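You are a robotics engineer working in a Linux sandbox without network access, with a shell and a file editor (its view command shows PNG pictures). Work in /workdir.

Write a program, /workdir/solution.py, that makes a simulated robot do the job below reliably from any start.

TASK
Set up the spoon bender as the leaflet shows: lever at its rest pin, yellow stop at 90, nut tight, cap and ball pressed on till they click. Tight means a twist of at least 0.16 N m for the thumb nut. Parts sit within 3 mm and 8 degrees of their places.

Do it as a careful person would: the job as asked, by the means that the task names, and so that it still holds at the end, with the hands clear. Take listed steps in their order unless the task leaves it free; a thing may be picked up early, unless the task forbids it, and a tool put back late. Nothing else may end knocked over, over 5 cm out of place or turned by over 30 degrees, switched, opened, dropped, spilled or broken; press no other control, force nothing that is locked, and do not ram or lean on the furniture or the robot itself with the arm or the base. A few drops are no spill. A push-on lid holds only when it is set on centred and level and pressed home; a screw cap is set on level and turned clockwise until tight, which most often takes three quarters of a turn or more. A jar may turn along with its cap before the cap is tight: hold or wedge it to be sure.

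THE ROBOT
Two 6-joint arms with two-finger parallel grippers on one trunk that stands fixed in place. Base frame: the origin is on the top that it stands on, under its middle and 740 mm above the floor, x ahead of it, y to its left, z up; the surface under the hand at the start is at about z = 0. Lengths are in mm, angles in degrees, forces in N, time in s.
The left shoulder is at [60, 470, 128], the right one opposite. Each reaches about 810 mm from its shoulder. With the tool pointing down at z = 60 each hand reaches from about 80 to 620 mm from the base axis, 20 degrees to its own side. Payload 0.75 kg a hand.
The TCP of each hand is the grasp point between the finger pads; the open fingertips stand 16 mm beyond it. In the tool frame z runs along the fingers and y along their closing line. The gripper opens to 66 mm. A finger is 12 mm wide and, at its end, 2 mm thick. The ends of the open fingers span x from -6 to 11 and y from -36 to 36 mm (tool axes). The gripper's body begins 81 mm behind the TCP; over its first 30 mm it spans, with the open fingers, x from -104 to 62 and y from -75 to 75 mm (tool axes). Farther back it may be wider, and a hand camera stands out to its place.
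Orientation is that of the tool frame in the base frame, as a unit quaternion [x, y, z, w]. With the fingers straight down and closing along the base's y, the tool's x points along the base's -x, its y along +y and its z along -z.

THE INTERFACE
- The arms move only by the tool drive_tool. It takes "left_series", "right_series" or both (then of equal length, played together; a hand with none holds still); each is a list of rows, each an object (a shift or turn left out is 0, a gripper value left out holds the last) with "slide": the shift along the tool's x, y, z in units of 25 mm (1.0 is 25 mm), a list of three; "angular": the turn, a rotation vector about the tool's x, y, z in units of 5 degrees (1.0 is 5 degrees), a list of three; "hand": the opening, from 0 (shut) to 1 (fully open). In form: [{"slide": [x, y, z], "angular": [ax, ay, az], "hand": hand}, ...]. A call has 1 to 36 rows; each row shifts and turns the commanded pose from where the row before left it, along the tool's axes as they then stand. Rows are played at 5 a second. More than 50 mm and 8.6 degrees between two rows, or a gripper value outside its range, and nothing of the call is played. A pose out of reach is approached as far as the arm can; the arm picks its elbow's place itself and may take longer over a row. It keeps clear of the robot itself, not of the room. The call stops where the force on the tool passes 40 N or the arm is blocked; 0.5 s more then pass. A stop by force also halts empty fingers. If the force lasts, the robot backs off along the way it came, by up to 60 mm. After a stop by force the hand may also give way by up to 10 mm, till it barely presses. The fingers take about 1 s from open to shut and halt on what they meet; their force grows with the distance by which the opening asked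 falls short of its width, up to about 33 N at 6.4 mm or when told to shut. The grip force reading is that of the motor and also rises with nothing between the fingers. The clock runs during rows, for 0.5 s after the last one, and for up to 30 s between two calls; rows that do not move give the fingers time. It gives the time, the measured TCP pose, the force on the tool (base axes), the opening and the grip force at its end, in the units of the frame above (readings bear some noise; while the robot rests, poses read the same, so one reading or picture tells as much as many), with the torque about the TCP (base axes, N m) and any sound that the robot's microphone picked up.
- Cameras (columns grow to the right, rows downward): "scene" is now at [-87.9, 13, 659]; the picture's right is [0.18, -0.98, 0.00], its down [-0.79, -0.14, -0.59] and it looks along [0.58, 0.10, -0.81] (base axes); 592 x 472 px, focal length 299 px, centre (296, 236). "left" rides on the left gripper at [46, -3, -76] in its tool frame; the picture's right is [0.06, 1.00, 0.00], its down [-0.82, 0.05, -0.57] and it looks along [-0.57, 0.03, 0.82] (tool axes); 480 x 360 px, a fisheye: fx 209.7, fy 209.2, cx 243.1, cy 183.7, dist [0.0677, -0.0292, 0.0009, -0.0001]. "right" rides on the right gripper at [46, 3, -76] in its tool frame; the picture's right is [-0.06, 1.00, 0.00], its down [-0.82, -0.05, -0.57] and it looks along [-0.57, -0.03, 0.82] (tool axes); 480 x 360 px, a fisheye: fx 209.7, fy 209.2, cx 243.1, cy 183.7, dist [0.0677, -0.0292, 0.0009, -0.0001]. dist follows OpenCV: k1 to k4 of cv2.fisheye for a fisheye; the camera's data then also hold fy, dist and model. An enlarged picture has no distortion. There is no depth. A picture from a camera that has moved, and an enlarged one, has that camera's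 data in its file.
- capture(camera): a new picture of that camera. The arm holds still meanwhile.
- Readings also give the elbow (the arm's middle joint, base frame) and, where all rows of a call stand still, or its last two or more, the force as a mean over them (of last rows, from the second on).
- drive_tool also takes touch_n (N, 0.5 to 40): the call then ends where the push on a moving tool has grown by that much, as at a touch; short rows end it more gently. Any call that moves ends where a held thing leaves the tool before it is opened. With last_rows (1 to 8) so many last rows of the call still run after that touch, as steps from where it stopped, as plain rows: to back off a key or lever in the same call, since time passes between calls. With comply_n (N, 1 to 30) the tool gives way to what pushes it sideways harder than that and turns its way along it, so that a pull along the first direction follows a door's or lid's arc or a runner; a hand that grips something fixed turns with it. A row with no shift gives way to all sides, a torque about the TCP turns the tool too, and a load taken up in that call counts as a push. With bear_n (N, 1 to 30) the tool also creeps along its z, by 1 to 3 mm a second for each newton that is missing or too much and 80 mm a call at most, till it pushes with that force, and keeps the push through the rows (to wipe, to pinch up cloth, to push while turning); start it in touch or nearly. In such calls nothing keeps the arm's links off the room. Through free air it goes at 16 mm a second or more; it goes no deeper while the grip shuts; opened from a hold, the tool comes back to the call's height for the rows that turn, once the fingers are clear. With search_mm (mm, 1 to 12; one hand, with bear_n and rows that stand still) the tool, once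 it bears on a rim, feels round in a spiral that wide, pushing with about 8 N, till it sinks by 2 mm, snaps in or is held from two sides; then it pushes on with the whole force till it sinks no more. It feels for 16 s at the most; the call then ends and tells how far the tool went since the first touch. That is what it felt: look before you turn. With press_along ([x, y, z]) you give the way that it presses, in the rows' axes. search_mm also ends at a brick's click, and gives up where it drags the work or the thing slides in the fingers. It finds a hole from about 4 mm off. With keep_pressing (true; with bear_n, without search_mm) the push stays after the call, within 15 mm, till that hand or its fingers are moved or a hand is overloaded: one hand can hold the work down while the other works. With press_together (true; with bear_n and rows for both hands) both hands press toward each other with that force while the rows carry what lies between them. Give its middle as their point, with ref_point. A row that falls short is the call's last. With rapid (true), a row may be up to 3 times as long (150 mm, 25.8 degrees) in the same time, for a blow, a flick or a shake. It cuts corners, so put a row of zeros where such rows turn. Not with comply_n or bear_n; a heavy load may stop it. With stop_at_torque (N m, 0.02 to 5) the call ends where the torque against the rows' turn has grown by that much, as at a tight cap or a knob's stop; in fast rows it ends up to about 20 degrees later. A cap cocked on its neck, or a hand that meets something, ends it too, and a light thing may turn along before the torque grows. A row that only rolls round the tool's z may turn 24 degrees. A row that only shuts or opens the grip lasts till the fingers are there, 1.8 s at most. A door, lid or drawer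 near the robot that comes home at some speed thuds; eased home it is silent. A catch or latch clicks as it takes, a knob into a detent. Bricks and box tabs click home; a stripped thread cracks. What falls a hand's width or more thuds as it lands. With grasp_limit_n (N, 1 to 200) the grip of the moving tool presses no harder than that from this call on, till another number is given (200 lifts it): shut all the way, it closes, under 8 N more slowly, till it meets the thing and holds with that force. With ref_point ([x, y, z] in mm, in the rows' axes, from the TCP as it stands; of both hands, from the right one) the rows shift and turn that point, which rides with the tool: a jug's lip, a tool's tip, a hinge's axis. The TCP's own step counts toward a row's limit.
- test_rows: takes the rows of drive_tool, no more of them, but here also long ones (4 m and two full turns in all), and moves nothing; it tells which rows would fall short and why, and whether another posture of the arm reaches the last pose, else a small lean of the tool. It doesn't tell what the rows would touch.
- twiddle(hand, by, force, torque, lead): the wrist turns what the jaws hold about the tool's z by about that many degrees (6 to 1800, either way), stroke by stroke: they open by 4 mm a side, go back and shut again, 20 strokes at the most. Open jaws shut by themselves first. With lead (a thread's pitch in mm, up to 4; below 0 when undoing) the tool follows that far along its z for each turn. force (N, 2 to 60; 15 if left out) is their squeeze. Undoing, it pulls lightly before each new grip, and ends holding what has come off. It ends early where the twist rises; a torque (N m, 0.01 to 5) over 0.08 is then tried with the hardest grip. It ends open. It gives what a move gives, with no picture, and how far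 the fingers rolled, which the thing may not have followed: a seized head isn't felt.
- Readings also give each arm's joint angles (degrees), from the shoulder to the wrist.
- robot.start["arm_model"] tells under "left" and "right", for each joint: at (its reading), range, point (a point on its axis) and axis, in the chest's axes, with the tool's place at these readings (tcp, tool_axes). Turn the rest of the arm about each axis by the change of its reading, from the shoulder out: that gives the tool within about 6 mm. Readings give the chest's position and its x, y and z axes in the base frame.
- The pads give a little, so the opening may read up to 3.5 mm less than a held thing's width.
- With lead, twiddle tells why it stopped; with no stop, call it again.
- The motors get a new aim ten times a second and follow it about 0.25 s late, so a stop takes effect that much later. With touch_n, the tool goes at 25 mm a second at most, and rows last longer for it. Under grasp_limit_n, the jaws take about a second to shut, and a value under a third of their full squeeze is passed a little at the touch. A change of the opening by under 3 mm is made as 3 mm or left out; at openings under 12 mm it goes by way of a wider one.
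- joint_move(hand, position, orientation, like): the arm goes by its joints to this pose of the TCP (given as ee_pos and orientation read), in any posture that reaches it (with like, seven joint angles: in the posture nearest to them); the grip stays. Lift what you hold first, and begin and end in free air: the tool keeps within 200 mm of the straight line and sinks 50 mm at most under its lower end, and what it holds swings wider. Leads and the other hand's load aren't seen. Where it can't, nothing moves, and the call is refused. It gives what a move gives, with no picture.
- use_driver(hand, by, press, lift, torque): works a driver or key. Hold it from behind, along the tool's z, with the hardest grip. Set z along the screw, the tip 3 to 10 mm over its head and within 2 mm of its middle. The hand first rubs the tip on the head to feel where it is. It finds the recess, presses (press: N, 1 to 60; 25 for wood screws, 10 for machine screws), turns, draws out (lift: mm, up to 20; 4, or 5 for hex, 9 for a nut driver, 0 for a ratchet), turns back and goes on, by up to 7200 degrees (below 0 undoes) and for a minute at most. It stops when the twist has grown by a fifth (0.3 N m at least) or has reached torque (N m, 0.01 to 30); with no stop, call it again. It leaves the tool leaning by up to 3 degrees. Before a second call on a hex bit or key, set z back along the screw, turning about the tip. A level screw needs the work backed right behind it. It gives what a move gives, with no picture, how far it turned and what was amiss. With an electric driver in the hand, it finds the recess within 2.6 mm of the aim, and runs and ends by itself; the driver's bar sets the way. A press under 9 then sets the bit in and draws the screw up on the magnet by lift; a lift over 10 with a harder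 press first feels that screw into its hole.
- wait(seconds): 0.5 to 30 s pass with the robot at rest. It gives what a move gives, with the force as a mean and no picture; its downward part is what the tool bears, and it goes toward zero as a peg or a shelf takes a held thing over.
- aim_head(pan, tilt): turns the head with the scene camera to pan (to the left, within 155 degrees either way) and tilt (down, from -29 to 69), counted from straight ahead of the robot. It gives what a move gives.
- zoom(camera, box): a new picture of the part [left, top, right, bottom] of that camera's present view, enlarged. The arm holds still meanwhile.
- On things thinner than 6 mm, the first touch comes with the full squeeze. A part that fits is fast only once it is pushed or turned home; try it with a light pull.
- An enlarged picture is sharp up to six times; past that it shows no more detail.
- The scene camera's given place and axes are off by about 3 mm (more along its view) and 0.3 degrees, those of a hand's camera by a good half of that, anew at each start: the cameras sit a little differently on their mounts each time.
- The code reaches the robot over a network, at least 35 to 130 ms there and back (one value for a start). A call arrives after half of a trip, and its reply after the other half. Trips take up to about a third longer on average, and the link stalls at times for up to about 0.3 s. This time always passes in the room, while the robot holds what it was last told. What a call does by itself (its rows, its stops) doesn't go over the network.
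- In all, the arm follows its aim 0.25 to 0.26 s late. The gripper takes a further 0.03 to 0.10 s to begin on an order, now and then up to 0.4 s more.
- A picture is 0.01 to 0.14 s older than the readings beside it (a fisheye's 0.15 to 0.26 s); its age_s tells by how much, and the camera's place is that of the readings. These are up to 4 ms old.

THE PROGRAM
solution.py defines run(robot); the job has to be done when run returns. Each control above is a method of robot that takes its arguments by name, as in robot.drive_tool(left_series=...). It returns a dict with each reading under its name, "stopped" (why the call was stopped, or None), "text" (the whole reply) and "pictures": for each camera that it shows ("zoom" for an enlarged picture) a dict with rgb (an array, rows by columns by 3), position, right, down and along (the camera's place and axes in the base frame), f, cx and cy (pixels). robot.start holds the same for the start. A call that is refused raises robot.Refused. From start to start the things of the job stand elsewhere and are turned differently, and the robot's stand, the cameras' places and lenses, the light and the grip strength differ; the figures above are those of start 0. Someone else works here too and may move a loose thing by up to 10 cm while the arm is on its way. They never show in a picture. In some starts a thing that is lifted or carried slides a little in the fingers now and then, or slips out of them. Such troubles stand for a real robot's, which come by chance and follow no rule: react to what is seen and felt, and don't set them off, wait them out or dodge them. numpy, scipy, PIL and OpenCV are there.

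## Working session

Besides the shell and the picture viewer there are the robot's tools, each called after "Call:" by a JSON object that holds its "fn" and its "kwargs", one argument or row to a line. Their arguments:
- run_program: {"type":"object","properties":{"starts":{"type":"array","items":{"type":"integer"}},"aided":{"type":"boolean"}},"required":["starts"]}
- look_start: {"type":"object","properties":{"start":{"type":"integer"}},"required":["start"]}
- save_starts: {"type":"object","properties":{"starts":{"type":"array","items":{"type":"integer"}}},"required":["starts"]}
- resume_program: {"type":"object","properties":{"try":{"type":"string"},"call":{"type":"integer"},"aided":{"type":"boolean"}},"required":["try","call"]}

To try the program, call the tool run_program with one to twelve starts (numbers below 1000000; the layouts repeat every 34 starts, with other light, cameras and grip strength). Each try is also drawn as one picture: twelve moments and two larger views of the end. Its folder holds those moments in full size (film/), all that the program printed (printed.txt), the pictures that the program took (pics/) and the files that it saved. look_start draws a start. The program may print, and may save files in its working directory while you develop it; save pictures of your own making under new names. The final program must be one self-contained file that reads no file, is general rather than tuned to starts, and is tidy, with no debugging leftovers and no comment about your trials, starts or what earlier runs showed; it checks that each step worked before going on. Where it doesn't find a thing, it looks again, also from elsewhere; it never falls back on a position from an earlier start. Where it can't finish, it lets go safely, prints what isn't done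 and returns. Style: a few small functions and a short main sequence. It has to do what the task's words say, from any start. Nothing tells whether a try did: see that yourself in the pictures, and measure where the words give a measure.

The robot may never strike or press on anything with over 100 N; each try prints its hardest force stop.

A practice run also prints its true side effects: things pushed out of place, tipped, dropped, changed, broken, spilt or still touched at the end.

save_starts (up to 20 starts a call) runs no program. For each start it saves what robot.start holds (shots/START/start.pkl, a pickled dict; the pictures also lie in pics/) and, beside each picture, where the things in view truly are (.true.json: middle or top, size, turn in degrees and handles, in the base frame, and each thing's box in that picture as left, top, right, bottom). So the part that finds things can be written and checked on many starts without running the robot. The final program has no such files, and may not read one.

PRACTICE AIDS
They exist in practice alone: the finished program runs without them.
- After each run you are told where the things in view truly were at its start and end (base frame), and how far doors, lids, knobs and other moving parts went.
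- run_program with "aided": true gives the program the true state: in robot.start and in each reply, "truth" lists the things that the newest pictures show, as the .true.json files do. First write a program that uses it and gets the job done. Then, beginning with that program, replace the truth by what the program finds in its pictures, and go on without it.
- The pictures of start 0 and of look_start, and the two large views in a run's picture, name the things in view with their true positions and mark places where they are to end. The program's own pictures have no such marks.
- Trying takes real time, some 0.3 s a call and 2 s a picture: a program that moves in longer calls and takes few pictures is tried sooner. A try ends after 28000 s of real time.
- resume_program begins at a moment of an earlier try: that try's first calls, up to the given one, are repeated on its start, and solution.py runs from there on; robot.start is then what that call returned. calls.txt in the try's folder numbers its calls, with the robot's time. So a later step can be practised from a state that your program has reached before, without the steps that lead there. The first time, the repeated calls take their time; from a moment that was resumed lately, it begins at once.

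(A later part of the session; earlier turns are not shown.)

```bash
cd /workdir; cat dev/src/a_geometry.py dev/src/b_shapes.py dev/src/c_vision.py
```

```text
"""Sets up the spoon bender as its leaflet shows.

Poses are 4 x 4 matrices in the base frame; lengths are in mm and angles in degrees.
The arms calibrate themselves on the blue plate, every part is measured by fitting its
outline to camera pictures, and every step is checked before the next one begins.
"""
import itertools
from collections import namedtuple
from functools import cached_property

import cv2
import numpy as np
from numpy.linalg import inv, norm
from scipy.ndimage import gaussian_filter, map_coordinates
from scipy.optimize import least_squares
from scipy.spatial.transform import Rotation


class Trouble(Exception):
    """A step went wrong; the caller may try it again."""


# ---------------------------------------------------------------- poses

def shift(x=0.0, y=0.0, z=0.0):
    pose = np.eye(4)
    pose[:3, 3] = x, y, z
    return pose


def turn(axis, angle):
    i, j = {"x": (1, 2), "y": (2, 0), "z": (0, 1)}[axis]
    c, s = np.cos(np.radians(angle)), np.sin(np.radians(angle))
    pose = np.eye(4)
    pose[i, i], pose[i, j], pose[j, i], pose[j, j] = c, -s, s, c
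    return pose


def placed(pose, point):
    """The same orientation at another point."""
    pose = pose.copy()
    pose[:3, 3] = point
    return pose


def nudge(step):
    """The pose for a shift and a rotation vector."""
    pose = shift(*step[:3])
    pose[:3, :3] = cv2.Rodrigues(np.radians(step[3:]))[0]
    return pose


def step_between(a, b):
    """Shift and rotation vector that lead from a to b, in a's axes."""
    pose = inv(a) @ b
    return np.r_[pose[:3, 3], Rotation.from_matrix(pose[:3, :3]).as_rotvec(degrees=True)]


def carry(pose, points):
    return np.asarray(points, float) @ pose[:3, :3].T + pose[:3, 3]


def heading(vector):
    return np.degrees(np.arctan2(vector[1], vector[0]))


def lean(vector):
    """Angle between a unit vector and the vertical."""
    return np.degrees(np.arccos(np.clip(vector[2], -1, 1)))


def pointing(axis):
    """The orientation with its z along an axis and its y level."""
    return turn("z", heading(axis)) @ turn("y", lean(axis / norm(axis)))


def grid(half, pitch):
    """Points of a disc in the xy plane."""
    line = np.arange(-int(half / pitch), int(half / pitch) + 1) * pitch
    points = np.array(np.meshgrid(line, line, [0.0])).reshape(3, -1).T
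    return points[norm(points, axis=1) <= half]


# ---------------------------------------------------------------- shapes
# Called with the place of an eye, a shape gives its visible edges: points, tangents and cues.

ANY, BLUE, LIGHT = range(3)          # an edge is any change, or a rise in blueness or lightness


def segment(a, b, count):
    a, b = np.array(a, float), np.array(b, float)
    points = a + (np.arange(count)[:, None] + 0.5) / count * (b - a)
    return points, np.tile((b - a) / norm(b - a), (count, 1))


def circle(radius, z, count, centre=(0, 0)):
    angle = -np.arange(count) * 2 * np.pi / count
    c, s = np.cos(angle), np.sin(angle)
    return np.c_[centre[0] + radius * c, centre[1] + radius * s, 0 * c + z], np.c_[s, -c, 0 * c]


def joined(pieces, cue=ANY):
    points, tangents = (np.vstack(column) for column in zip(*pieces))
    return points, tangents, np.full(len(points), cue)


def unhidden(solid, edges, eye):
    rays = eye - edges[0]
    steps = np.geomspace(0.7, 60, 12)[:, None, None] * rays / norm(rays, axis=1, keepdims=True)
    free = solid.distance(edges[0] + steps).min(0) > -0.05
    return [column[free] for column in edges]


class Box:
    def __init__(self, low, high):
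        self.low, self.high = np.array(low, float), np.array(high, float)

    def distance(self, points):
        gaps = np.maximum(self.low - points, points - self.high)
        return norm(np.maximum(gaps, 0), axis=-1) + np.minimum(gaps.max(-1), 0)

    def rim(self, eye, pitch):
        """Its outline, counter-clockwise: the foot of the sides that face the eye, else their top."""
        (x0, y0, foot), (x1, y1, top) = self.low, self.high
        corners = [(x0, y0), (x1, y0), (x1, y1), (x0, y1)]
        heights = np.where([eye[1] < y0, eye[0] > x1, eye[1] > y1, eye[0] < x0], foot, top)
        return [segment((*a, z), (*b, z), int(norm(np.subtract(a, b)) / pitch) + 6)
                for a, b, z in zip(corners, corners[1:] + corners[:1], heights)]

    def __call__(self, eye):
        return joined(self.rim(eye, 12))

    def filled(self, pitch):
        axes = [np.linspace(a, b, int((b - a) / pitch) + 2) for a, b in zip(self.low, self.high)]
        return np.array(np.meshgrid(*axes)).reshape(3, -1).T


class Turned:
    """Stacked cylinders (radius, foot, top), perhaps with a bore (radius, mouths) and a ball (radius, z)."""

    def __init__(self, cylinders, bore=(0,), ball=(0, 0)):
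        self.cylinders, self.bore, self.ball = cylinders, bore, ball

    def distance(self, points):
        rho, z = norm(points[..., :2], axis=-1), points[..., 2]
        gaps = [np.maximum(rho - r, np.maximum(foot - z, z - top)) for r, foot, top in self.cylinders]
        return np.min(gaps + [np.hypot(rho, z - self.ball[1]) - self.ball[0]], axis=0)

    def __call__(self, eye):
        edges, (bore, *mouths) = [], self.bore
        for r, foot, top in self.cylinders:
            edges += [circle(r, z, int(3 * r) + 8) for z in (foot, top)]
            aside = np.arccos(min(r / norm(eye[:2]), 1))
            for angle in np.radians(heading(eye)) + np.array([-aside, aside]):
                x, y = r * np.cos(angle), r * np.sin(angle)
                edges.append(segment((x, y, foot), (x, y, top), int((top - foot) / 2.5) + 1))
        edges += [circle(bore, z, 20) for z in mouths]
        if self.ball[0]:
            sine = self.ball[0] / norm(eye - [0, 0, self.ball[1]])
            frame = shift(z=self.ball[1]) @ pointing(eye - [0, 0, self.ball[1]])
            points, tangents = circle(self.ball[0] * np.sqrt(1 - sine ** 2), self.ball[0] * sine, 50)
            edges.append((carry(frame, points), tangents @ frame[:3, :3].T))
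        return unhidden(self, joined(edges), eye)


class Lever:
    """A bar with its hole at the origin, and the pins for the roller and the ball on its x axis."""
    bar = Box((-17, -15, 0), (160, 15, 10))
    pins = {37.5: Turned([(5, 10, 43)]), 145: Turned([(5, 10, 29)])}

    def distance(self, points):
        gaps = [pin.distance(points - [x, 0, 0]) for x, pin in self.pins.items()]
        return np.min(gaps + [self.bar.distance(points)], axis=0)

    def __call__(self, eye):
        edges = [circle(6.35, 10, 24)] + self.bar.rim(eye, 6)
        for x, pin in self.pins.items():
            points, tangents, _ = pin(eye - [x, 0, 0])
            edges.append((points + [x, 0, 0], tangents))
        return unhidden(self, joined(edges), eye)


# The plate's frame: origin at the foot of the post, x along the resting lever.
PLATE_TOP = 30.0
PLATE, PAD = Box((-75, -60, 0), (140, 95, 0)), Box((102, -16, 0), (128, 40, 8))
HOLES = {"90": (-22.2, 61.1), "60": (11.3, 64.0), "30": (41.8, 49.8), "lone": (-42, -36)}
PLATE_SOLIDS = [Box((-75, -60, -30), (140, 95, 0)), PAD, Box((-6, -6, 0), (6, 6, 55)),
                Box((84, -24.5, 0), (92, -16.5, 22))]


def plate_shape(eye):
    edges = PLATE.rim(eye, 4) + [(points, -tangents) for points, tangents in PAD.rim(eye, 8)]
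    holes = [circle(5.2, 0, 20, centre) for centre in HOLES.values()]
    return [np.concatenate(pair) for pair in zip(joined(edges, BLUE), joined(holes, LIGHT))]


# A grip: a frame between the pads, the width there, the turns about that frame's z that suit it,
# and the frame's place along the tool's x.
TIP, PAD_MIDDLE = 17.0, 2.5
Grip = namedtuple("Grip", "frame width spins middle", defaults=[range(0, 360, 15), PAD_MIDDLE])
BALL_GRIPS = [Grip(shift(z=33.5), 33), Grip(shift(z=9), 22, (0, 180)), Grip(shift(z=25) @ turn("y", -90), 50, (90, 270)),
              Grip(shift(z=33.5) @ turn("y", -90), 33, (-28, -14, 14, 28, 152, 166, 194, 208))]
# A part sits at `seat` on the plate or the lever, `depth` below where it first meets its pin or hole.
Part = namedtuple("Part", "shape height grips on seat depth loose", defaults=[3])
PARTS = {
    "spacer ring": Part(Turned([(16.9, 0, 8)], (6.35, 0, 8)), 8, [Grip(shift(z=8), 34)],
                        "plate", shift(), 55),
    "bending lever": Part(Lever(), 44, [Grip(shift(37.5, 0, 19.5), 10, (90, 270))],
                          "plate", shift(z=8) @ turn("z", 4), 47),
    "forming die": Part(Turned([(18, 0.3, 23.7)], (6.35, 0.3, 23.7)), 24, [Grip(shift(z=13), 36)],
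                        "plate", shift(z=18), 37),
    "thumb nut": Part(Turned([(8.7, 0, 14), (15.6, 14, 23.8)], (5.3, 0, 23.8)), 24, [Grip(shift(z=20), 30.5, middle=0)],
                      "plate", shift(z=42), 13, 11.5),
    "roller": Part(Turned([(13, 0.3, 23.7)], (5.3, 0.3, 23.7)), 24, [Grip(shift(z=13), 26)],
                   "bending lever", shift(37.5, 0, 10), 34),
    "push cap": Part(Turned([(9, 0, 13)], (5.3, 0)), 16, [Grip(shift(z=9), 18)],
                     "bending lever", shift(37.5, 0, 34), 10, 8),
    "ball handle": Part(Turned([(11, 0, 21)], (5.3, 0), (16.5, 33.5)), 50, BALL_GRIPS,
                        "bending lever", shift(145, 0, 10), 20, 17),
    "angle stop": Part(Turned([(5, 0.6, 16), (7.9, 16, 41)]), 42, [Grip(shift(z=31), 16)],
                       "plate", shift(*HOLES["90"], -16), 16),
    "tall stop": Part(Turned([(5, 0.6, 16), (12, 16, 57)]), 58, [Grip(shift(z=41), 24)],
                      "plate", shift(*HOLES["lone"], -16), 16),
}


# The hand, in the tool's frame.
HAND_BODY = np.vstack([box.filled(25) for box in (
    Box((-30, -75, -120), (30, 75, -81)), Box((-108, -25, -145), (-55, 25, -81)),
    Box((45, -12, -90), (62, 12, -68)), Box((-35, -35, -225), (35, 35, -150)))])


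def finger_corners(width, back):
    """The corners of both fingers' cross-sections at some distance from their tips."""
    xs, ys = (-2 - 0.36 * min(back, 60), 7.7 + 0.2 * back), (0.1 * back - 0.1, 2.9 + 0.42 * min(back, 66))
    return np.array([[x, side * (width / 2 + y), TIP - back] for side in (-1, 1) for y in ys for x in xs])


def finger_shape(width):
    tip, neck = finger_corners(width, 0), finger_corners(width, 26)
    edges = [segment(tip[k + a], other[k + b], 14) for k in (0, 4)
             for a, other, b in ((0, tip, 1), (0, neck, 0), (3, neck, 3))]
    return lambda eye: joined(edges)


# ---------------------------------------------------------------- measuring in pictures

Fit = namedtuple("Fit", "pose support weight")     # support: the share of the outline that is seen
NO_FIT = Fit(None, 0, None)


def camera_pose(picture):
    pose = shift(*picture["position"])
    axes = np.column_stack([picture[key] for key in ("right", "down", "along")])
    pose[:3, :3] = Rotation.from_matrix(axes).as_matrix()
    return pose


class View:
    """An undistorted picture; `locate` tells its camera's pose by the errors known at the time."""

    def __init__(self, picture, locate, depth=750):
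        self.locate, self.pose, self.f, self.depth = locate, locate(), picture["f"], depth
        self.centre = np.array([picture["cx"], picture["cy"]]) - 0.5
        self.rgb = cv2.GaussianBlur(picture["rgb"].astype(np.float32), (0, 0), 0.9)
        self.size = np.array(self.rgb.shape[1::-1])
        red, _, blue = np.moveaxis(self.rgb, 2, 0)
        self.cues = {BLUE: np.log(np.maximum(blue - red, 0) + 12) / 2, LIGHT: np.log(blue + 8)}
        self.tones = np.log(self.rgb + 12)

    def pixels(self, points):
        local = carry(inv(self.pose), points)
        return local[..., :2] / np.maximum(local[..., 2:], 1) * self.f + self.centre

    def shows(self, pixels, border=3):
        return ((pixels > border) & (pixels < self.size - 1 - border)).all(-1)

    def on_level(self, pixels, z):
        """Where the rays through these pixels meet a level plane."""
        flat = (np.asarray(pixels, float) - self.centre) / self.f
        rays = np.insert(flat, 2, 1, axis=-1) @ self.pose[:3, :3].T
        return self.pose[:3, 3] + rays * (z - self.pose[2, 3]) / np.minimum(rays[..., 2:], -1e-3)

    def outline(self, shape, pose):
        """A shape's visible edge points: own coordinates, pixels, pixel normals and cues."""
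        points, tangents, cues = shape(carry(inv(pose), self.pose[:3, 3]))
        pixels = self.pixels(carry(pose, points))
        along = self.pixels(carry(pose, points + 0.1 * tangents)) - pixels
        normals = along[:, ::-1] * [1, -1] / (norm(along, axis=1, keepdims=True) + 1e-9)
        return points, pixels, normals, cues

    @cached_property
    def grain(self):
        """Each pixel's edge as a complex number: its clearness, and its direction doubled."""
        width = max(self.f / self.depth, 1.4)
        down, right = np.gradient(cv2.GaussianBlur(self.tones, (0, 0), 0.4 * width), axis=(0, 1))
        slopes = (right + 1j * down) * width
        return gaussian_filter((slopes ** 2).sum(2) / ((abs(slopes) ** 2).sum(2) + 0.04 ** 2), 0.8 * width)

    def match(self, shape, attitude, spots):
        """Score and pose where, of some neighbouring spots, a shape's outline follows the edges best."""
        points, _, normals, _ = self.outline(shape, shift(*spots.mean(0)) @ attitude)
        pixels = self.pixels(carry(attitude, points[::2]) + spots[:, None])
        x, y = np.moveaxis(np.clip(pixels + 0.5, 0, self.size - 1).astype(int), -1, 0)
        scores = (((self.grain[y, x] * (normals[::2] @ [1, -1j]) ** 2).real - 0.1) * self.shows(pixels)).sum(1)
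        return scores.max(), shift(*spots[scores.argmax()]) @ attitude

    def covered(self, things):
        """The mask of the pixels that these things (pose, shape) fill."""
        mask = np.zeros(self.rgb.shape[:2], np.uint8)
        for pose, shape in things:
            pixels = np.clip(self.outline(shape, pose)[1], -9000, 9000)
            cv2.fillConvexPoly(mask, cv2.convexHull(pixels.astype(np.int32)), 1)
        return mask


def sample(image, pixels):
    if image.ndim == 3:
        return np.stack([sample(image[..., k], pixels) for k in range(3)], -1)
    return map_coordinates(image, [pixels[..., 1], pixels[..., 0]], order=1, mode="nearest")


def nearest_edges(view, pixels, normals, cues, reach):
    """For each point: how far along its normal the likeliest edge lies, and whether there is one."""
    steps = np.arange(-reach - 3, reach + 3.1, 0.5)
    line = pixels[:, None] + steps[:, None] * normals[:, None]
    tones, colours = sample(view.tones, line), sample(view.rgb, line)
    strength = norm(tones[:, 4:] - tones[:, :-4], axis=2) * 2
    for cue, image in view.cues.items():
        profile = sample(image, line[cues == cue])
        strength[cues == cue] = profile[:, 4:] - profile[:, :-4]
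    steps, rows = steps[2:-2], np.arange(len(pixels))
    peak = (strength >= np.roll(strength, 1, 1)) & (strength >= np.roll(strength, -1, 1))
    merit = peak * np.sqrt(np.clip(strength, 0, 0.8)) * np.exp(-0.5 * (steps / reach) ** 2)
    best = merit[:, 4:-4].argmax(1) + 4
    near = best[:, None] + np.arange(-3, 4)
    slope = norm(colours[:, 3:-1] - colours[:, 1:-3], axis=2)[rows[:, None], near] ** 4 + 1e-9
    found = peak[rows, best] & (strength[rows, best] > 0.13) & view.shows(pixels)
    return (slope * steps[near]).sum(1) / slope.sum(1), found


def refine(views, shape, guess, spread, reaches=(4, 3, 2, 2), start=None):
    """Pulls a shape onto the edges in the views; spread says how far each of its axes may give."""
    pose, prior = guess if start is None else start, np.diag(np.asarray(spread, float) ** -2)
    for reach in reaches:
        slopes, gaps, shown = [], [], 0
        for view in views:
            points, pixels, normals, cues = view.outline(shape, pose)
            gap, found = nearest_edges(view, pixels, normals, cues, reach)
            moved = [view.pixels(carry(pose @ nudge(step), points)) for step in np.eye(6) * 0.01]
            slopes.append((((moved - pixels) * normals).sum(2).T * 100)[found])
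            gaps.append(gap[found])
            shown += view.shows(pixels).sum()
        slopes, gaps, step = np.vstack(slopes), np.concatenate(gaps), np.zeros(6)
        for scale in np.geomspace(reach, max(0.6, reach / 5), 8):
            trust = (1 + ((gaps - slopes @ step) / scale) ** 2) ** -2 / (2 * scale) ** 2
            weight = slopes.T @ (slopes * trust[:, None])
            step = np.linalg.solve(weight + prior, slopes.T @ (trust * gaps) - prior @ step_between(guess, pose))
        pose = pose @ nudge(step)
    return Fit(pose, (abs(gaps - slopes @ step) < 1).sum() / max(shown, 40), weight)
```

```bash
cd /workdir; cat dev/src/d_arm.py dev/src/e_world.py
```

```text
# ---------------------------------------------------------------- the arms

SHOULDER = {"left": shift(60, 470, 128), "right": shift(60, -470, 128)}
JOINT_SIGN = {"left": np.array([-1, 1, 1, -1, 1, -1]), "right": np.ones(6)}
JOINT_LOW = np.array([-130, -45, 28, -100, 16, -160])
JOINT_HIGH = np.array([130, 67, 168, 100, 120, 160])
UPPER_ARM, FOREARM, WRIST = (60, 0, 300), 300, (0, 0, -200)
SAG = np.array([0, 0.9, 0.5, 0, 0, 0])       # how far the joints rest from their command
RUN_UP = np.array([0.8, 1.9, 1.5, 0, 0, 0])  # more than the joints' friction bands
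UP, DOWN = np.array([0, 0, 1.0]), turn("y", 180)
STILL = {"slide": [0, 0, 0]}


def forward(side, q):
    elbow = SHOULDER[side] @ turn("z", q[0]) @ turn("y", q[1]) @ shift(*UPPER_ARM)
    wrist = elbow @ turn("y", q[2]) @ shift(z=FOREARM)
    return wrist @ turn("z", q[3]) @ turn("y", q[4]) @ turn("z", q[5]) @ shift(z=-WRIST[2])


def inverse(side, tool):
    """Joint angles for a tool pose, or None if it is out of reach."""
    x, y, z = carry(inv(SHOULDER[side]) @ tool, WRIST)
    upper, crank = norm(UPPER_ARM), np.arctan2(UPPER_ARM[0], UPPER_ARM[2])
    cosine = (x * x + y * y + z * z - upper ** 2 - FOREARM ** 2) / (2 * upper * FOREARM)
    if abs(cosine) > 1:
        return None
    bend = np.arccos(cosine)
    rise = np.arctan2(np.hypot(x, y), z) - np.arctan2(FOREARM * np.sin(bend), upper + FOREARM * cosine)
    q = np.degrees([np.arctan2(y, x), rise - crank, bend + crank])
    wrist = turn("y", -q[1] - q[2]) @ turn("z", -q[0]) @ tool
    return np.r_[q, heading(wrist[:2, 2]), lean(wrist[:3, 2]), heading([-wrist[2, 0], wrist[2, 1]])]


def rows_through(poses):
    steps = [step_between(a, b) for a, b in zip(poses, poses[1:])]
    return [{"slide": list(step[:3] / 25), "angular": list(step[3:] / 5)} for step in steps]


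class Arm:
    """One arm: its readings, the errors found in them, and its moves in true coordinates."""

    def __init__(self, robot, side):
        self.robot, self.side = robot, side
        self.offsets, self.camera_error = np.zeros(6), np.eye(4)
        self.read(robot.start)
        self.lens = robot.start["pictures"][side]
        self.nominal_mount = inv(self.reading) @ camera_pose(self.lens)
        self.aim, self.shut = self.q - SAG, False

    def read(self, reply):
        self.reply, self.width = reply, reply[self.side + "_gripper_width"]
        self.reading = shift(*reply[self.side + "_ee_pos"])
        self.reading[:3, :3] = Rotation.from_quat(reply[self.side + "_orientation"]).as_matrix()
        q = np.delete(reply[self.side + "_joint angles"], 2) * JOINT_SIGN[self.side]
        grain = np.repeat([0.05, 0.04], 3)
        self.q = q + least_squares(
            lambda d: np.r_[step_between(self.reading, forward(self.side, q + d)) / grain, d / 0.03],
            np.zeros(6), max_nfev=2).x

    @property
    def tool(self):
        return forward(self.side, self.q + self.offsets)

    @property
    def mount(self):
        return self.nominal_mount @ self.camera_error

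    def allows(self, q):
        """Whether a true posture lies well within the joints' ranges."""
        return q is not None and ((q - self.offsets > JOINT_LOW) & (q - self.offsets < JOINT_HIGH)).all()

    def drive(self, rows, aim, **options):
        """Plays rows that lead to the commanded posture `aim`; tells why they were stopped, if they were."""
        for first in range(0, len(rows), 36):
            self.read(self.robot.drive_tool(**{self.side + "_series": rows[first:first + 36]}, **options))
            if self.reply["stopped"]:
                break
        self.aim = self.q - SAG if self.reply["stopped"] or aim is None else aim
        return self.reply["stopped"]

    def swing(self, *postures, pace=30):
        """Goes through true postures, all joints turning evenly; the command keeps its lead."""
        aims = [self.aim] + [q - self.offsets + self.aim - self.q for q in postures]
        poses = [forward(self.side, self.aim)]
        for a, b in zip(aims, aims[1:]):
            probe = [forward(self.side, q) for q in np.linspace(a, b, 7)]
            steps = np.array([step_between(*pair) for pair in zip(probe, probe[1:])]) * 6
            count = int(max(norm(steps[:, :3], axis=1).max() / pace, norm(steps[:, 3:], axis=1).max() / 7)) + 1
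            poses += [forward(self.side, q) for q in np.linspace(a, b, count + 1)[1:]]
        if self.drive(rows_through(poses) + [STILL], aims[-1]):
            raise Trouble("the arm met something: " + self.reply["stopped"])

    def go(self, tool, pace=20):
        q = inverse(self.side, tool)
        if q is None:
            raise Trouble("a pose is out of reach")
        self.swing(q, pace=pace)

    def slide(self, way, pace=12, **options):
        """A straight shift; tells why it was stopped, if it was."""
        aim, count = forward(self.side, self.aim), int(norm(way) / pace) + 1
        rows = [{"slide": list(aim[:3, :3].T @ way / count / 25)}] * count
        return self.drive(rows + [STILL], inverse(self.side, shift(*way) @ aim), **options)

    def roll(self, angle, pace, **options):
        """Turns the hand about its own axis; tells why it was stopped, if it was."""
        count = int(abs(angle) / pace) + 1
        rows = [{"angular": [0, 0, angle / count / 5]}] * count
        return self.drive(rows + [STILL], self.aim + [0, 0, 0, 0, 0, angle], **options)

    def relax(self):
        """Stops pushing: the command goes back to where the arm is."""
        aims = [forward(self.side, q) for q in np.linspace(self.aim, self.q - SAG, 3)]
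        self.drive(rows_through(aims), self.q - SAG)

    def approach(self, tool, point=(0, 0, 0)):
        """Brings a point of the tool down on its place so that no joint turns back through its friction."""
        goal, q = carry(tool, point), inverse(self.side, tool)
        if q is None:
            raise Trouble("a pose is out of reach")
        run_up = carry(forward(self.side, q - RUN_UP), WRIST) - carry(tool, WRIST)
        for share in (2, 1.15, 0.7):
            self.go(shift(*share * run_up) @ tool)
        for offset in (0.35 * run_up, 0.04 * run_up + 3 * UP, 0):
            self.slide(goal + offset - carry(self.tool, point))

    @property
    def holding(self):
        return self.shut and self.width > 4

    def jaws(self, width, **options):
        self.shut = width == 0
        self.drive([{"hand": float(np.clip(width / 66, 0, 1))}, STILL], self.aim, **options)

    def look(self, point=None, radius=None):
        """An enlarged view round a point, or a wide one."""
        box, local = [100, 0, 380, 280], 130 * UP
        if point is not None:
            local = carry(inv(self.tool @ self.mount), point)
            angle = np.arctan2(norm(local[:2]), local[2])
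            bent = angle * np.polyval([*self.lens["dist"][::-1], 1], angle ** 2) * self.lens["f"]
            half = np.clip(radius / norm(local) * self.lens["f"], 40, 140)
            middle = local[:2] / norm(local[:2]) * bent + [self.lens["cx"], self.lens["cy"]]
            middle = np.clip(middle, half, [480 - half, 360 - half])
            box = [*(middle - half), *(middle + half)]
        picture = self.robot.zoom(camera=self.side, box=[int(v) for v in box])["pictures"]["zoom"]
        q, seen_from = self.q, inv(forward(self.side, self.q)) @ camera_pose(picture)
        return View(picture, lambda: forward(self.side, q + self.offsets) @ seen_from @ self.camera_error, local[2])


# ---------------------------------------------------------------- the bench and the calibration

ARM_SPREAD = [1, 0.5, 0.7, 3, 3, 3] + [1.5] * 3 + [0.2] * 3      # joint offsets, camera mount
HEAD_SPREAD = [2.5, 2.5, 5, 0.3, 0.3, 0.3]
COARSE, FINE = (50, 40, 30, 20, 12, 8, 4, 3, 2), (12, 8, 4, 3, 2)   # how far edges are sought, in pixels
ROBOT_SOLIDS = [(shift(), Turned([(55, 0, 20), (35, 0, 700)]))] + [
    (shift(*pose[:2, 3]), Turned([(104, 0, 25), (70, 0, 160)])) for pose in SHOULDER.values()]


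class Bench:
    """What is known of the bench: the plate, the parts, the obstacles, and the errors of arms and cameras."""

    def __init__(self, robot):
        self.robot = robot
        self.arms = {side: Arm(robot, side) for side in ("left", "right")}
        self.head_error, self.plate, self.first_plate = np.eye(4), None, None
        self.sightings, self.errors = [], np.zeros(33)
        self.poses, self.solids, self.clutter = {}, list(ROBOT_SOLIDS), np.zeros((0, 3))
        self.loose = list(PARTS)

    def look(self, point=None, radius=None):
        """The scene camera's whole view, or its view round a point of the last whole one."""
        if point is None:
            picture = self.robot.capture(camera="scene")["pictures"]["scene"]
        else:
            half = max(radius * self.whole.f / norm(point - self.whole.pose[:3, 3]), 39) * np.array([1.254, 1])
            middle = np.clip(self.whole.pixels(point), half, self.whole.size - half)
            box = [int(v) for v in (*(middle - half), *(middle + half))]
            picture = self.robot.zoom(camera="scene", box=box)["pictures"]["zoom"]
        view = View(picture, lambda: camera_pose(picture) @ self.head_error)
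        if point is None:
            self.whole = view
        return view

    def learn(self, view, fit, expected):
        """Adds a sighting, with the pose that its thing should have before the camera, and refits all errors."""
        doubt = inv(fit.weight + 1e-6 * np.eye(6)) + np.diag([0.3] * 3 + [0.08] * 3) ** 2
        self.sightings.append((inv(view.pose) @ fit.pose, expected, np.linalg.cholesky(inv(doubt)).T))
        spread = np.r_[ARM_SPREAD, ARM_SPREAD, HEAD_SPREAD, 50, 50, 10]

        def misfit(errors):
            self.adopt(errors)
            misses = [root @ step_between(seen, expect()) for seen, expect, root in self.sightings]
            return np.concatenate([errors / spread, *misses])

        self.adopt(least_squares(misfit, self.errors, max_nfev=4, x_scale=spread).x)

    def adopt(self, errors):
        self.errors = errors
        for arm, own in zip(self.arms.values(), errors[:24].reshape(2, 12)):
            arm.offsets, arm.camera_error = own[:6], nudge(own[6:])
        self.head_error = nudge(errors[24:30])
        self.plate = self.first_plate @ shift(*errors[30:32]) @ turn("z", errors[32])

    def seat(self, name):
        part = PARTS[name]
        return (self.plate if part.on == "plate" else self.poses[part.on]) @ part.seat

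    def things(self, without=None):
        """Pose and shape of everything known but one part."""
        parts = [(pose, PARTS[name].shape) for name, pose in self.poses.items() if name != without]
        return self.solids + [(self.plate, solid) for solid in PLATE_SOLIDS] + parts

    def gaps(self, points, without=None):
        return distance(self.things(without), points)


def distance(things, points):
    return np.min([solid.distance(carry(inv(pose), points)) for pose, solid in things], axis=0)


def facing(side, point, yaw=0.0, tilt=0.0):
    """A tool pose at a point: yaw counts from the arm's own direction, tilt points the fingers outward."""
    outward = heading(point - SHOULDER[side][:3, 3])
    return shift(*point) @ turn("z", outward) @ turn("y", -tilt) @ turn("z", yaw) @ DOWN


def park(arm):
    posture = np.array([-8 if arm.side == "left" else 8, -20, 108, 0, 92, 0])
    if norm(arm.q + arm.offsets - posture) > 10:
        arm.swing(posture)


def find_plate(bench):
    view = bench.look()
    red, green, blue = np.moveaxis(view.rgb, 2, 0)
    spots = view.on_level(np.argwhere((blue > 1.5 * red + 4) & (blue > 1.15 * green))[:, ::-1], PLATE_TOP)
    spots = spots[(spots[:, 0] > 80) & (spots[:, 0] < 700)]
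    if len(spots) < 200:
        raise Trouble("the plate is not in view")
    spot = spots[norm(spots - np.median(spots, axis=0), axis=1) < 150].mean(0)
    view = bench.look(spot, 125)
    guesses = [shift(*spot) @ turn("z", yaw) @ shift(*-(PLATE.low + PLATE.high) / 2) for yaw in range(0, 360, 30)]
    fit = max((refine([view], plate_shape, guess, [30, 30, 6, 0.5, 0.5, 30], COARSE) for guess in guesses),
              key=lambda fit: fit.support)
    if fit.support < 0.55:
        raise Trouble("the plate is not clearly seen")
    bench.first_plate = shift(*fit.pose[:2, 3], PLATE_TOP) @ turn("z", heading(fit.pose[:2, 0]))
    bench.learn(view, fit, lambda: inv(view.locate()) @ bench.plate)


def sight_plate(bench, arm):
    view = arm.look()
    fit = max((refine([view], plate_shape, bench.plate, [15] * 3 + [5] * 3, reaches) for reaches in (COARSE, FINE)),
              key=lambda fit: fit.support)
    if fit.support > 0.5:
        bench.learn(view, fit, lambda: inv(view.locate()) @ bench.plate)
    return fit.support > 0.5


def sight_fingers(bench, arm):
    arm.jaws(40)
    view = arm.look(arm.tool[:3, 3], 36)
    view.pose = arm.mount
    fit = refine([view], finger_shape(arm.width), np.eye(4), [2] * 3 + [0.2] * 3, COARSE[2:])
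    if fit.support > 0.6:
        bench.learn(view, fit, lambda: inv(arm.mount))
    arm.jaws(66)


def calibrate(bench):
    """Finds the plate, then the errors of both arms by looking at it from several sides."""
    for arm in bench.arms.values():
        park(arm)
    bench.robot.aim_head(pan=15, tilt=55)
    find_plate(bench)
    middle = carry(bench.plate, [25, 10, 0])
    looks = {"left": [((0, 0, 140), 0, 0), ((-10, 0, 120), 70, 0), ((-50, 30, 120), 0, 20),
                      ((-20, 0, 120), -60, 0), ((-40, -70, 120), -90, 0)],
             "right": [((-60, -130, 160), 0, 35), ((-110, -150, 130), 30, 15), ((-20, -130, 130), -40, 30)]}
    for side, arm in bench.arms.items():
        sight_fingers(bench, arm)
        good = 0
        for offset, yaw, tilt in looks[side]:
            tool = facing(side, middle + offset, yaw, tilt)
            if arm.allows(inverse(side, tool)):
                arm.go(tool, pace=30)
                good += sight_plate(bench, arm)
        park(arm)
        if good < 2:
            raise Trouble(f"the {side} hand's camera does not find the plate")
```

```bash
cd /workdir; cat dev/src/g_plan.py dev/src/h_hands.py dev/src/i_job.py
```

```text
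# ---------------------------------------------------------------- planning

Plan = namedtuple("Plan", "arm hold width goal")     # hold: the tool's pose in the part's frame
HOVER, SPARE = 60, 11        # height for a last look; opening beyond a part's width


def route(arm, tool):
    """The postures that lead down to a tool pose from well above everything, or None."""
    low, near = (inverse(arm.side, shift(z=height) @ tool) for height in (0, HOVER))
    if low is None or near is None or not all(arm.allows(q) for q in (low, near)):
        return None
    reach = norm(carry(inv(SHOULDER[arm.side]) @ tool, WRIST)[:2])
    hub, high = (inverse(arm.side, SHOULDER[arm.side] @ turn("z", low[0]) @ shift(out, 0, up) @ DOWN)
                 for out, up in ((350, 70), (np.clip(reach, 290, 520), 45)))
    hub[5] = near[5]
    high[3:] = (hub[3:] + near[3:]) / 2
    return [hub, high, near, low]


def tightness(bench, arm, tool, width, name):
    """How close to things the arm comes on its way to a tool pose; infinite where it cannot go."""
    postures = route(arm, tool)
    if postures is None:
        return np.inf
    postures = np.linspace(postures[:-1], postures[1:], 4, axis=1)[:, 1:].reshape(-1, 6)
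    fingers, body, links = [], [], []
    for k, q in enumerate(postures):
        pose, opening = forward(arm.side, q), width if k > 5 else 66
        ends = np.vstack([finger_corners(opening, back) for back in (0, 6, 13, 21, 30, 40, 52, 66, 82)])
        fingers.append(carry(pose, np.vstack([ends, (ends[::2] + ends[1::2]) / 2])))
        body.append(carry(pose, HAND_BODY))
        upper = SHOULDER[arm.side] @ turn("z", q[0]) @ turn("y", q[1])
        links += [carry(upper, [20, 0, 300]), *np.linspace(carry(upper, UPPER_ARM), carry(pose, WRIST), 6)]
    fingers, body = np.vstack(fingers), np.vstack(body)
    gap = min(bench.gaps(fingers, name).min(), bench.gaps(body, name).min() - 5,
              bench.gaps(np.array(links)).min() - 45, body[:, 2].min() - 22)
    if gap < 1:
        return np.inf
    crowd = bench.clutter[norm(bench.clutter - tool[:3, 3], axis=1) < 80]
    low = fingers[fingers[:, 2] < 23]
    crowded = (norm(crowd[:, None, :2] - low[:, :2], axis=2) < 4).any(1).sum()
    return 120 / min(gap, 15) + 3 * crowded ** 0.5


def holds(name, pose):
    """The ways to grip a part where it lies: hold, width and how little it is liked."""
    floor, grips = lowest(name, pose), PARTS[name].grips
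    for rank, (frame, width, spins, middle) in enumerate(grips[:1] if name == "ball handle" and upright(pose) else grips):
        tips = finger_corners(width + SPARE, 0)
        for spin, pitch in itertools.product(spins, range(5, 361, 5)):
            hold = frame @ turn("z", spin) @ turn("y", pitch) @ shift(-middle, 0, 7 - TIP)
            tool = pose @ hold
            if tool[2, 2] < -0.6 and abs(tool[2, 1]) < 0.3:
                short = max(floor + 1.5 - carry(tool, tips)[:, 2].min(), 0) / -tool[2, 2]
                dislike = lean(-tool[:3, 2]) + 60 * abs(tool[2, 1]) + 3 * short + 40 * (rank > 0)
                if short < 4:
                    yield hold @ shift(z=-short), width, dislike


def upright(pose):
    return lean(pose[:3, 2]) < 25


def lowest(name, pose):
    """The height of a part's lowest point."""
    shape = PARTS[name].shape
    points = np.vstack([shape(np.array(eye))[0] for eye in ((900, 0, 0), (-900, 0, 0), (0, 900, 0), (0, -900, 0))])
    return carry(pose, points)[:, 2].min()


def cheapest(bench, name, arms, goals, most_slant=180):
    """The safest way to take a part from where it lies to one of the goal poses, or None."""
    pose, options = bench.poses[name], []
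    for hold, width, cost in holds(name, pose):
        if lean(-hold[:3, 2]) <= most_slant:
            for arm in arms:
                if route(arm, pose @ hold):
                    options.append((cost + 5 * np.random.rand(), Plan(arm, hold, width, None)))
    best, least = None, np.inf
    for cost, plan in sorted(options, key=lambda option: option[0]):
        ends = sorted(((lean(-(goal @ plan.hold)[:3, 2]) + extra, k) for k, (goal, extra) in enumerate(goals)))
        ends = [(extra, goals[k][0]) for extra, k in ends if -(goals[k][0] @ plan.hold)[2, 2] > 0.57]
        if not ends or cost + ends[0][0] + 16 > least:
            continue
        cost += tightness(bench, plan.arm, pose @ plan.hold, plan.width + SPARE, name)
        for extra, goal in ends:
            if cost + extra + 8 >= least:
                break
            total = cost + extra + tightness(bench, plan.arm, goal @ plan.hold, plan.width + SPARE, name)
            if total < least:
                best, least = plan._replace(goal=goal), total
    return best


def free_spot(bench, name):
    """The clearest place on the table that both arms reach."""
    spots = grid(130, 15) + [210, 10, 10]
    spots = spots[(spots[:, 0] > 160) & (np.hypot(spots[:, 0] - 60, abs(spots[:, 1]) + 470) < 540)]
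    room = bench.gaps(spots, name)
    if len(bench.clutter):
        room = np.minimum(room, np.sort(norm(spots[:, None] - bench.clutter, axis=2), axis=1)[:, :8].max(1))
    return spots[np.argmax(np.minimum(room, 90) - 0.05 * norm(spots - [210, 10, 0], axis=1))] * [1, 1, 0]


def plan_fitting(bench, name):
    seat, lever = bench.seat(name), name == "bending lever"
    if not upright(bench.poses[name]):
        return None
    goals = [(seat @ turn("z", spin), 0) for spin in ([0] if lever else range(0, 360, 30))]
    return cheapest(bench, name, [bench.arms["left"]], goals, 1 if name in PRESSED + ("thumb nut",) else 21)


def plan_moving(bench, name):
    """A move to a free spot that, if it can, also brings the part nearer to upright."""
    spot, slant = free_spot(bench, name), lean(bench.poses[name][:3, 2])
    middle = shift(-70 if name == "bending lever" else 0, 0, -PARTS[name].height / 2)
    for tilt in (LYING.get(name, 90) if slant > 135 else 0, slant):
        attitude = turn("y", tilt) @ middle
        attitude = shift(z=-lowest(name, attitude)) @ attitude
        spins = range(0, 360, 30)
        goals = [(shift(*spot) @ turn("z", yaw) @ attitude, (tilt > 25) * 40 * abs(np.cos(np.radians(yaw)))) for yaw in spins]
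        goals = [(goal, extra) for goal, extra in goals
                 if bench.gaps(carry(goal, PARTS[name].shape(900 * UP + 1)[0]), name).min() > 8]
        plan = cheapest(bench, name, bench.arms.values(), goals)
        if plan:
            return plan
    raise Trouble(f"no hand can get at the {name}")


PRESSED = ("push cap", "ball handle")


# ---------------------------------------------------------------- taking and putting

def come_down(arm, tool):
    """Goes from anywhere above the bench to hover over a tool pose."""
    postures = route(arm, tool)
    if postures is None:
        raise Trouble("a pose is out of reach")
    arm.swing(*postures[:3])


def draw_in(arm):
    """Goes from hovering over the work to high above the bench."""
    postures = route(arm, shift(z=-HOVER) @ arm.tool)
    if postures:
        arm.swing(postures[1], postures[0])


def lower(arm, tool, point, beyond=0.0):
    """Lowers a point of the tool straight onto its place; tells how far above it that point got stuck."""
    goal = carry(tool, point)
    while True:
        left = carry(arm.tool, point) - goal
        step = min(left[2] + beyond, 9)
        arm.slide(-step * UP - np.clip(left, -1, 1) * [0.6, 0.6, 0])
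        still = carry(arm.tool, point)[2] - goal[2]
        if step < 9 or left[2] - still < 3:
            return still


def held_pose(arm, name, guess):
    """The pose of the gripped part in the tool's frame, where it may have slid or pivoted."""
    part, lever = PARTS[name], name == "bending lever"
    if not arm.holding:
        raise Trouble(f"the {name} is not in the hand")
    tool, pad = arm.tool, shift(PAD_MIDDLE, 0, TIP - 7)
    view = arm.look(carry(tool @ guess, [37, 0, 10] if lever else [0, 0, part.height / 2]),
                    70 if lever else 0.45 * part.height + 25)
    slides = grid(4, 1)[:, [0, 2, 1]] @ tool[:3, :3].T
    spins = [shift(37.5) @ turn("z", spin) @ shift(-37.5) for spin in (range(-16, 17, 2) if lever else [0])]
    poses = [tool @ pad @ turn("y", pitch) @ inv(pad) @ guess @ spin
             for spin in spins for pitch in ((-5, 0, 5) if lever else range(-15, 16, 3))]
    guesses = sorted((view.match(part.shape, placed(pose, 0), pose[:3, 3] + slides) for pose in poses),
                     key=lambda guess: -guess[0])
    fits = [refine([view], part.shape, tool @ guess, [3, 3, 3, 4, 4, 8 if lever else 0.01], FINE, start)
            for start in [tool @ guess] + [pose for _, pose in guesses[:3]]]
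    fit = max(fits, key=lambda fit: fit.support)
    if fit.support < 0.45:
        raise Trouble(f"the {name} is not where it should be in the hand")
    return inv(tool) @ fit.pose


def grasp(bench, name, plan):
    """Closes a hand on a part; gives the part's pose in the tool's frame."""
    arm = plan.arm
    arm.jaws(66)
    come_down(arm, bench.poses[name] @ plan.hold)
    look_closely(bench, arm, name)
    tool = bench.poses[name] @ plan.hold
    arm.jaws(plan.width + SPARE)
    arm.approach(shift(z=12) @ tool)
    stuck = lower(arm, tool, [0, 0, 0])
    held = inv(arm.tool) @ bench.poses.pop(name)
    if stuck > 3:
        raise Trouble(f"the fingers met something beside the {name}")
    arm.jaws(0, grasp_limit_n=200)
    if abs(arm.width + 1 - plan.width) > 4:
        arm.jaws(plan.width + SPARE)
        raise Trouble(f"the grip missed the {name}")
    return shift(y=-(held @ plan.hold)[1, 3]) @ held


def take(bench, name, plan):
    """Picks a part up; gives its pose in the tool's frame."""
    held = grasp(bench, name, plan)
    plan.arm.slide(HOVER * UP, pace=15)
    held = held_pose(plan.arm, name, held)
    draw_in(plan.arm)
    return held


def aim_for(arm, name, held, goal):
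    """The tool pose that puts the held part at a goal, turned as little as its roundness allows."""
    if name != "bending lever":
        now = inv(goal) @ arm.tool @ held
        goal = goal @ turn("z", heading([now[0, 0] + now[1, 1], now[1, 0] - now[0, 1]]))
    return goal @ inv(held)


def let_go(bench, arm, name, pose):
    arm.relax()
    arm.jaws(arm.width + SPARE + arm.shut)
    bench.poses[name] = pose
    arm.slide(HOVER * UP, pace=15)


def set_down(bench, name, plan, held):
    arm = plan.arm
    come_down(arm, plan.goal @ inv(held))
    held = held_pose(arm, name, held)
    tool = aim_for(arm, name, held, plan.goal)
    arm.approach(shift(z=6) @ tool)
    lower(arm, tool, [0, 0, 0], beyond=2.5)
    let_go(bench, arm, name, plan.goal)
    draw_in(arm)


def line_up(bench, arm, name, held, goal):
    """Measures part and seat from one place; gives the part's pose in the hand and the tool's pose at the seat."""
    held = held_pose(arm, name, held)
    views = [arm.look(), arm.look(goal[:3, 3], 70)]
    seen = refine(views, plate_shape, bench.plate, [1, 1, 1, 0.3, 0.3, 0.3], FINE).pose
    seat = seen @ inv(bench.plate) @ bench.seat(name)
    if PARTS[name].on != "plate":
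        lever = seen @ inv(bench.plate) @ bench.poses["bending lever"]
        seat = refine(views, Lever(), lever, [0.3, 0.3, 0.3, 0.1, 0.1, 0.5], FINE).pose @ PARTS[name].seat
    return held, aim_for(arm, name, held, seat)


def sink(arm, name, tool, foot):
    """Lowers a held part as far as it goes without force, feeling for the way where it stands on a rim."""
    for _ in range(3):
        stuck = lower(arm, tool, foot, beyond=3)
        NOTE("stuck", stuck, carry(arm.tool, foot) - carry(tool, foot), arm.reply["left_ft_force"], arm.width, arm.reply["text"].split("head pan")[-1][20:])
        if stuck < PARTS[name].loose:
            return True
        arm.drive([STILL] * 2, None, bear_n=9, search_mm=3, press_along=list(-arm.reading[2, :3]))
        NOTE("search", carry(arm.tool, foot) - carry(tool, foot), arm.reply["text"].split("head pan")[-1][20:])
    return False


def insert(bench, name, plan, held):
    """Brings the held part over its pin or into its hole; gives its pose in the hand."""
    arm, depth = plan.arm, PARTS[name].depth
    come_down(arm, shift(z=depth - 25) @ plan.goal @ inv(held))
    for _ in range(4):
        held, tool = line_up(bench, arm, name, held, plan.goal)
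        foot = held[:3, 3]
        arm.approach(shift(z=depth + 2.5) @ tool, foot)
        NOTE("entry", carry(arm.tool, foot) - carry(tool, foot), step_between(arm.tool, tool)[3:])
        if sink(arm, name, tool, foot):
            return held
        arm.slide((tool[2, 3] + depth + 35 - arm.tool[2, 3]) * UP)
    raise Trouble(f"the {name} does not go in")


# ---------------------------------------------------------------- the job

PITCH = 1.5


def tighten(arm):
    """Spins the nut down with a light grip, stroke by stroke, then pulls it up with a firm one."""
    place = arm.tool[:3, 3] + UP
    for _ in range(14):
        before = arm.q[5]
        seated = arm.roll(150 - before, 15, stop_at_torque=0.12)
        NOTE("stroke", arm.q[5] - before, seated, arm.reply["left_ft_torque"], arm.tool[:3, 3] - place, arm.width, arm.reply["text"].split("head pan")[-1][20:])
        place[2] -= PITCH * (arm.q[5] - before) / 360
        arm.relax()
        arm.jaws(42)
        arm.roll(-150 - arm.q[5], 22)
        arm.slide(place - arm.tool[:3, 3])
        arm.jaws(0, grasp_limit_n=200 if seated else 12)
        if not arm.holding:
            raise Trouble("the nut has come off")
        if seated:
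            for k in range(12):
                stop = arm.roll(2, 1.1)
                NOTE("tight", arm.q[5], arm.aim[5], stop, arm.reply["left_ft_torque"], arm.width, arm.reply["text"].split("head pan")[-1][20:])
                if arm.reply["left_ft_torque"][2] > 0.36:
                    return
    raise Trouble("the nut does not get tight")


def press_home(bench, arm, name):
    for k in range(7):
        stop = arm.slide(-4 * UP)
        NOTE("press", arm.tool[:3, 3] - bench.seat(name)[:3, 3], arm.reply["left_ft_force"], arm.width, stop, arm.reply["text"].split("head pan")[-1][20:])
        if stop:
            return


def check_seat(bench, arm, name):
    """Looks at a part from above its seat, notes where it is, and tells whether it sits."""
    part, seat = PARTS[name], bench.poses.pop(name)
    middle, radius = ([70, 0, 10], 110) if name == "bending lever" else ([0, 0, part.height / 2], part.height / 2 + 35)
    view = arm.look(carry(seat, middle), radius)
    guesses = [view.match(part.shape, placed(seat, 0), grid(3, 0.5) + seat[:3, 3] + rise * UP)
               for rise in range(0, part.depth + 2, 2)]
    fit = best_fit(view, name, guesses, 2)
    if fit.support < 0.4:
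        raise Trouble(f"the {name} is not seen on its seat")
    bench.poses[name] = fit.pose
    NOTE("seat", step_between(seat, fit.pose))
    return norm(fit.pose[:3, 3] - seat[:3, 3]) < 3


def fit_part(bench, name, plan):
    arm = plan.arm
    insert(bench, name, plan, take(bench, name, plan))
    if name == "thumb nut":
        tighten(arm)
    if name in PRESSED:
        press_home(bench, arm, name)
    let_go(bench, arm, name, bench.seat(name))
    sits = check_seat(bench, arm, name)
    draw_in(arm)
    return sits


def back_off(bench):
    """Leaves both hands empty and parked; what one still holds is set down on a free spot."""
    for arm in bench.arms.values():
        if arm.tool[2, 3] < 150:
            arm.slide((165 - arm.tool[2, 3]) * UP, pace=15)
        if arm.holding:
            tool = facing(arm.side, free_spot(bench, None) + (TIP + 2) * UP)
            come_down(arm, shift(z=20) @ tool)
            lower(arm, tool, [0, 0, 0])
            arm.jaws(arm.width + SPARE)
            arm.slide(110 * UP, pace=15)
        park(arm)


def mount(bench, name):
    """Brings a part onto its seat, by way of a free spot if it lies badly; tries again after any trouble."""
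    troubles = 0
    for _ in range(14):
        try:
            if name not in bench.poses:
                survey(bench)
            if name not in bench.poses:
                raise Trouble(f"the {name} is not found")
            plan = plan_fitting(bench, name)
            if plan is None:
                plan = plan_moving(bench, name)
                set_down(bench, name, plan, take(bench, name, plan))
                park(plan.arm)
            elif fit_part(bench, name, plan):
                bench.loose.remove(name)
                return
        except Trouble as trouble:
            print(trouble)
            bench.poses.pop(name, None)
            back_off(bench)
            troubles += 1
            if troubles > 5:
                break
    raise Trouble(f"the {name} could not be fitted")


def run(robot):
    bench = Bench(robot)
    calibrate(bench)
    find_furniture(bench)
    for name in PARTS:
        mount(bench, name)
    back_off(bench)
```

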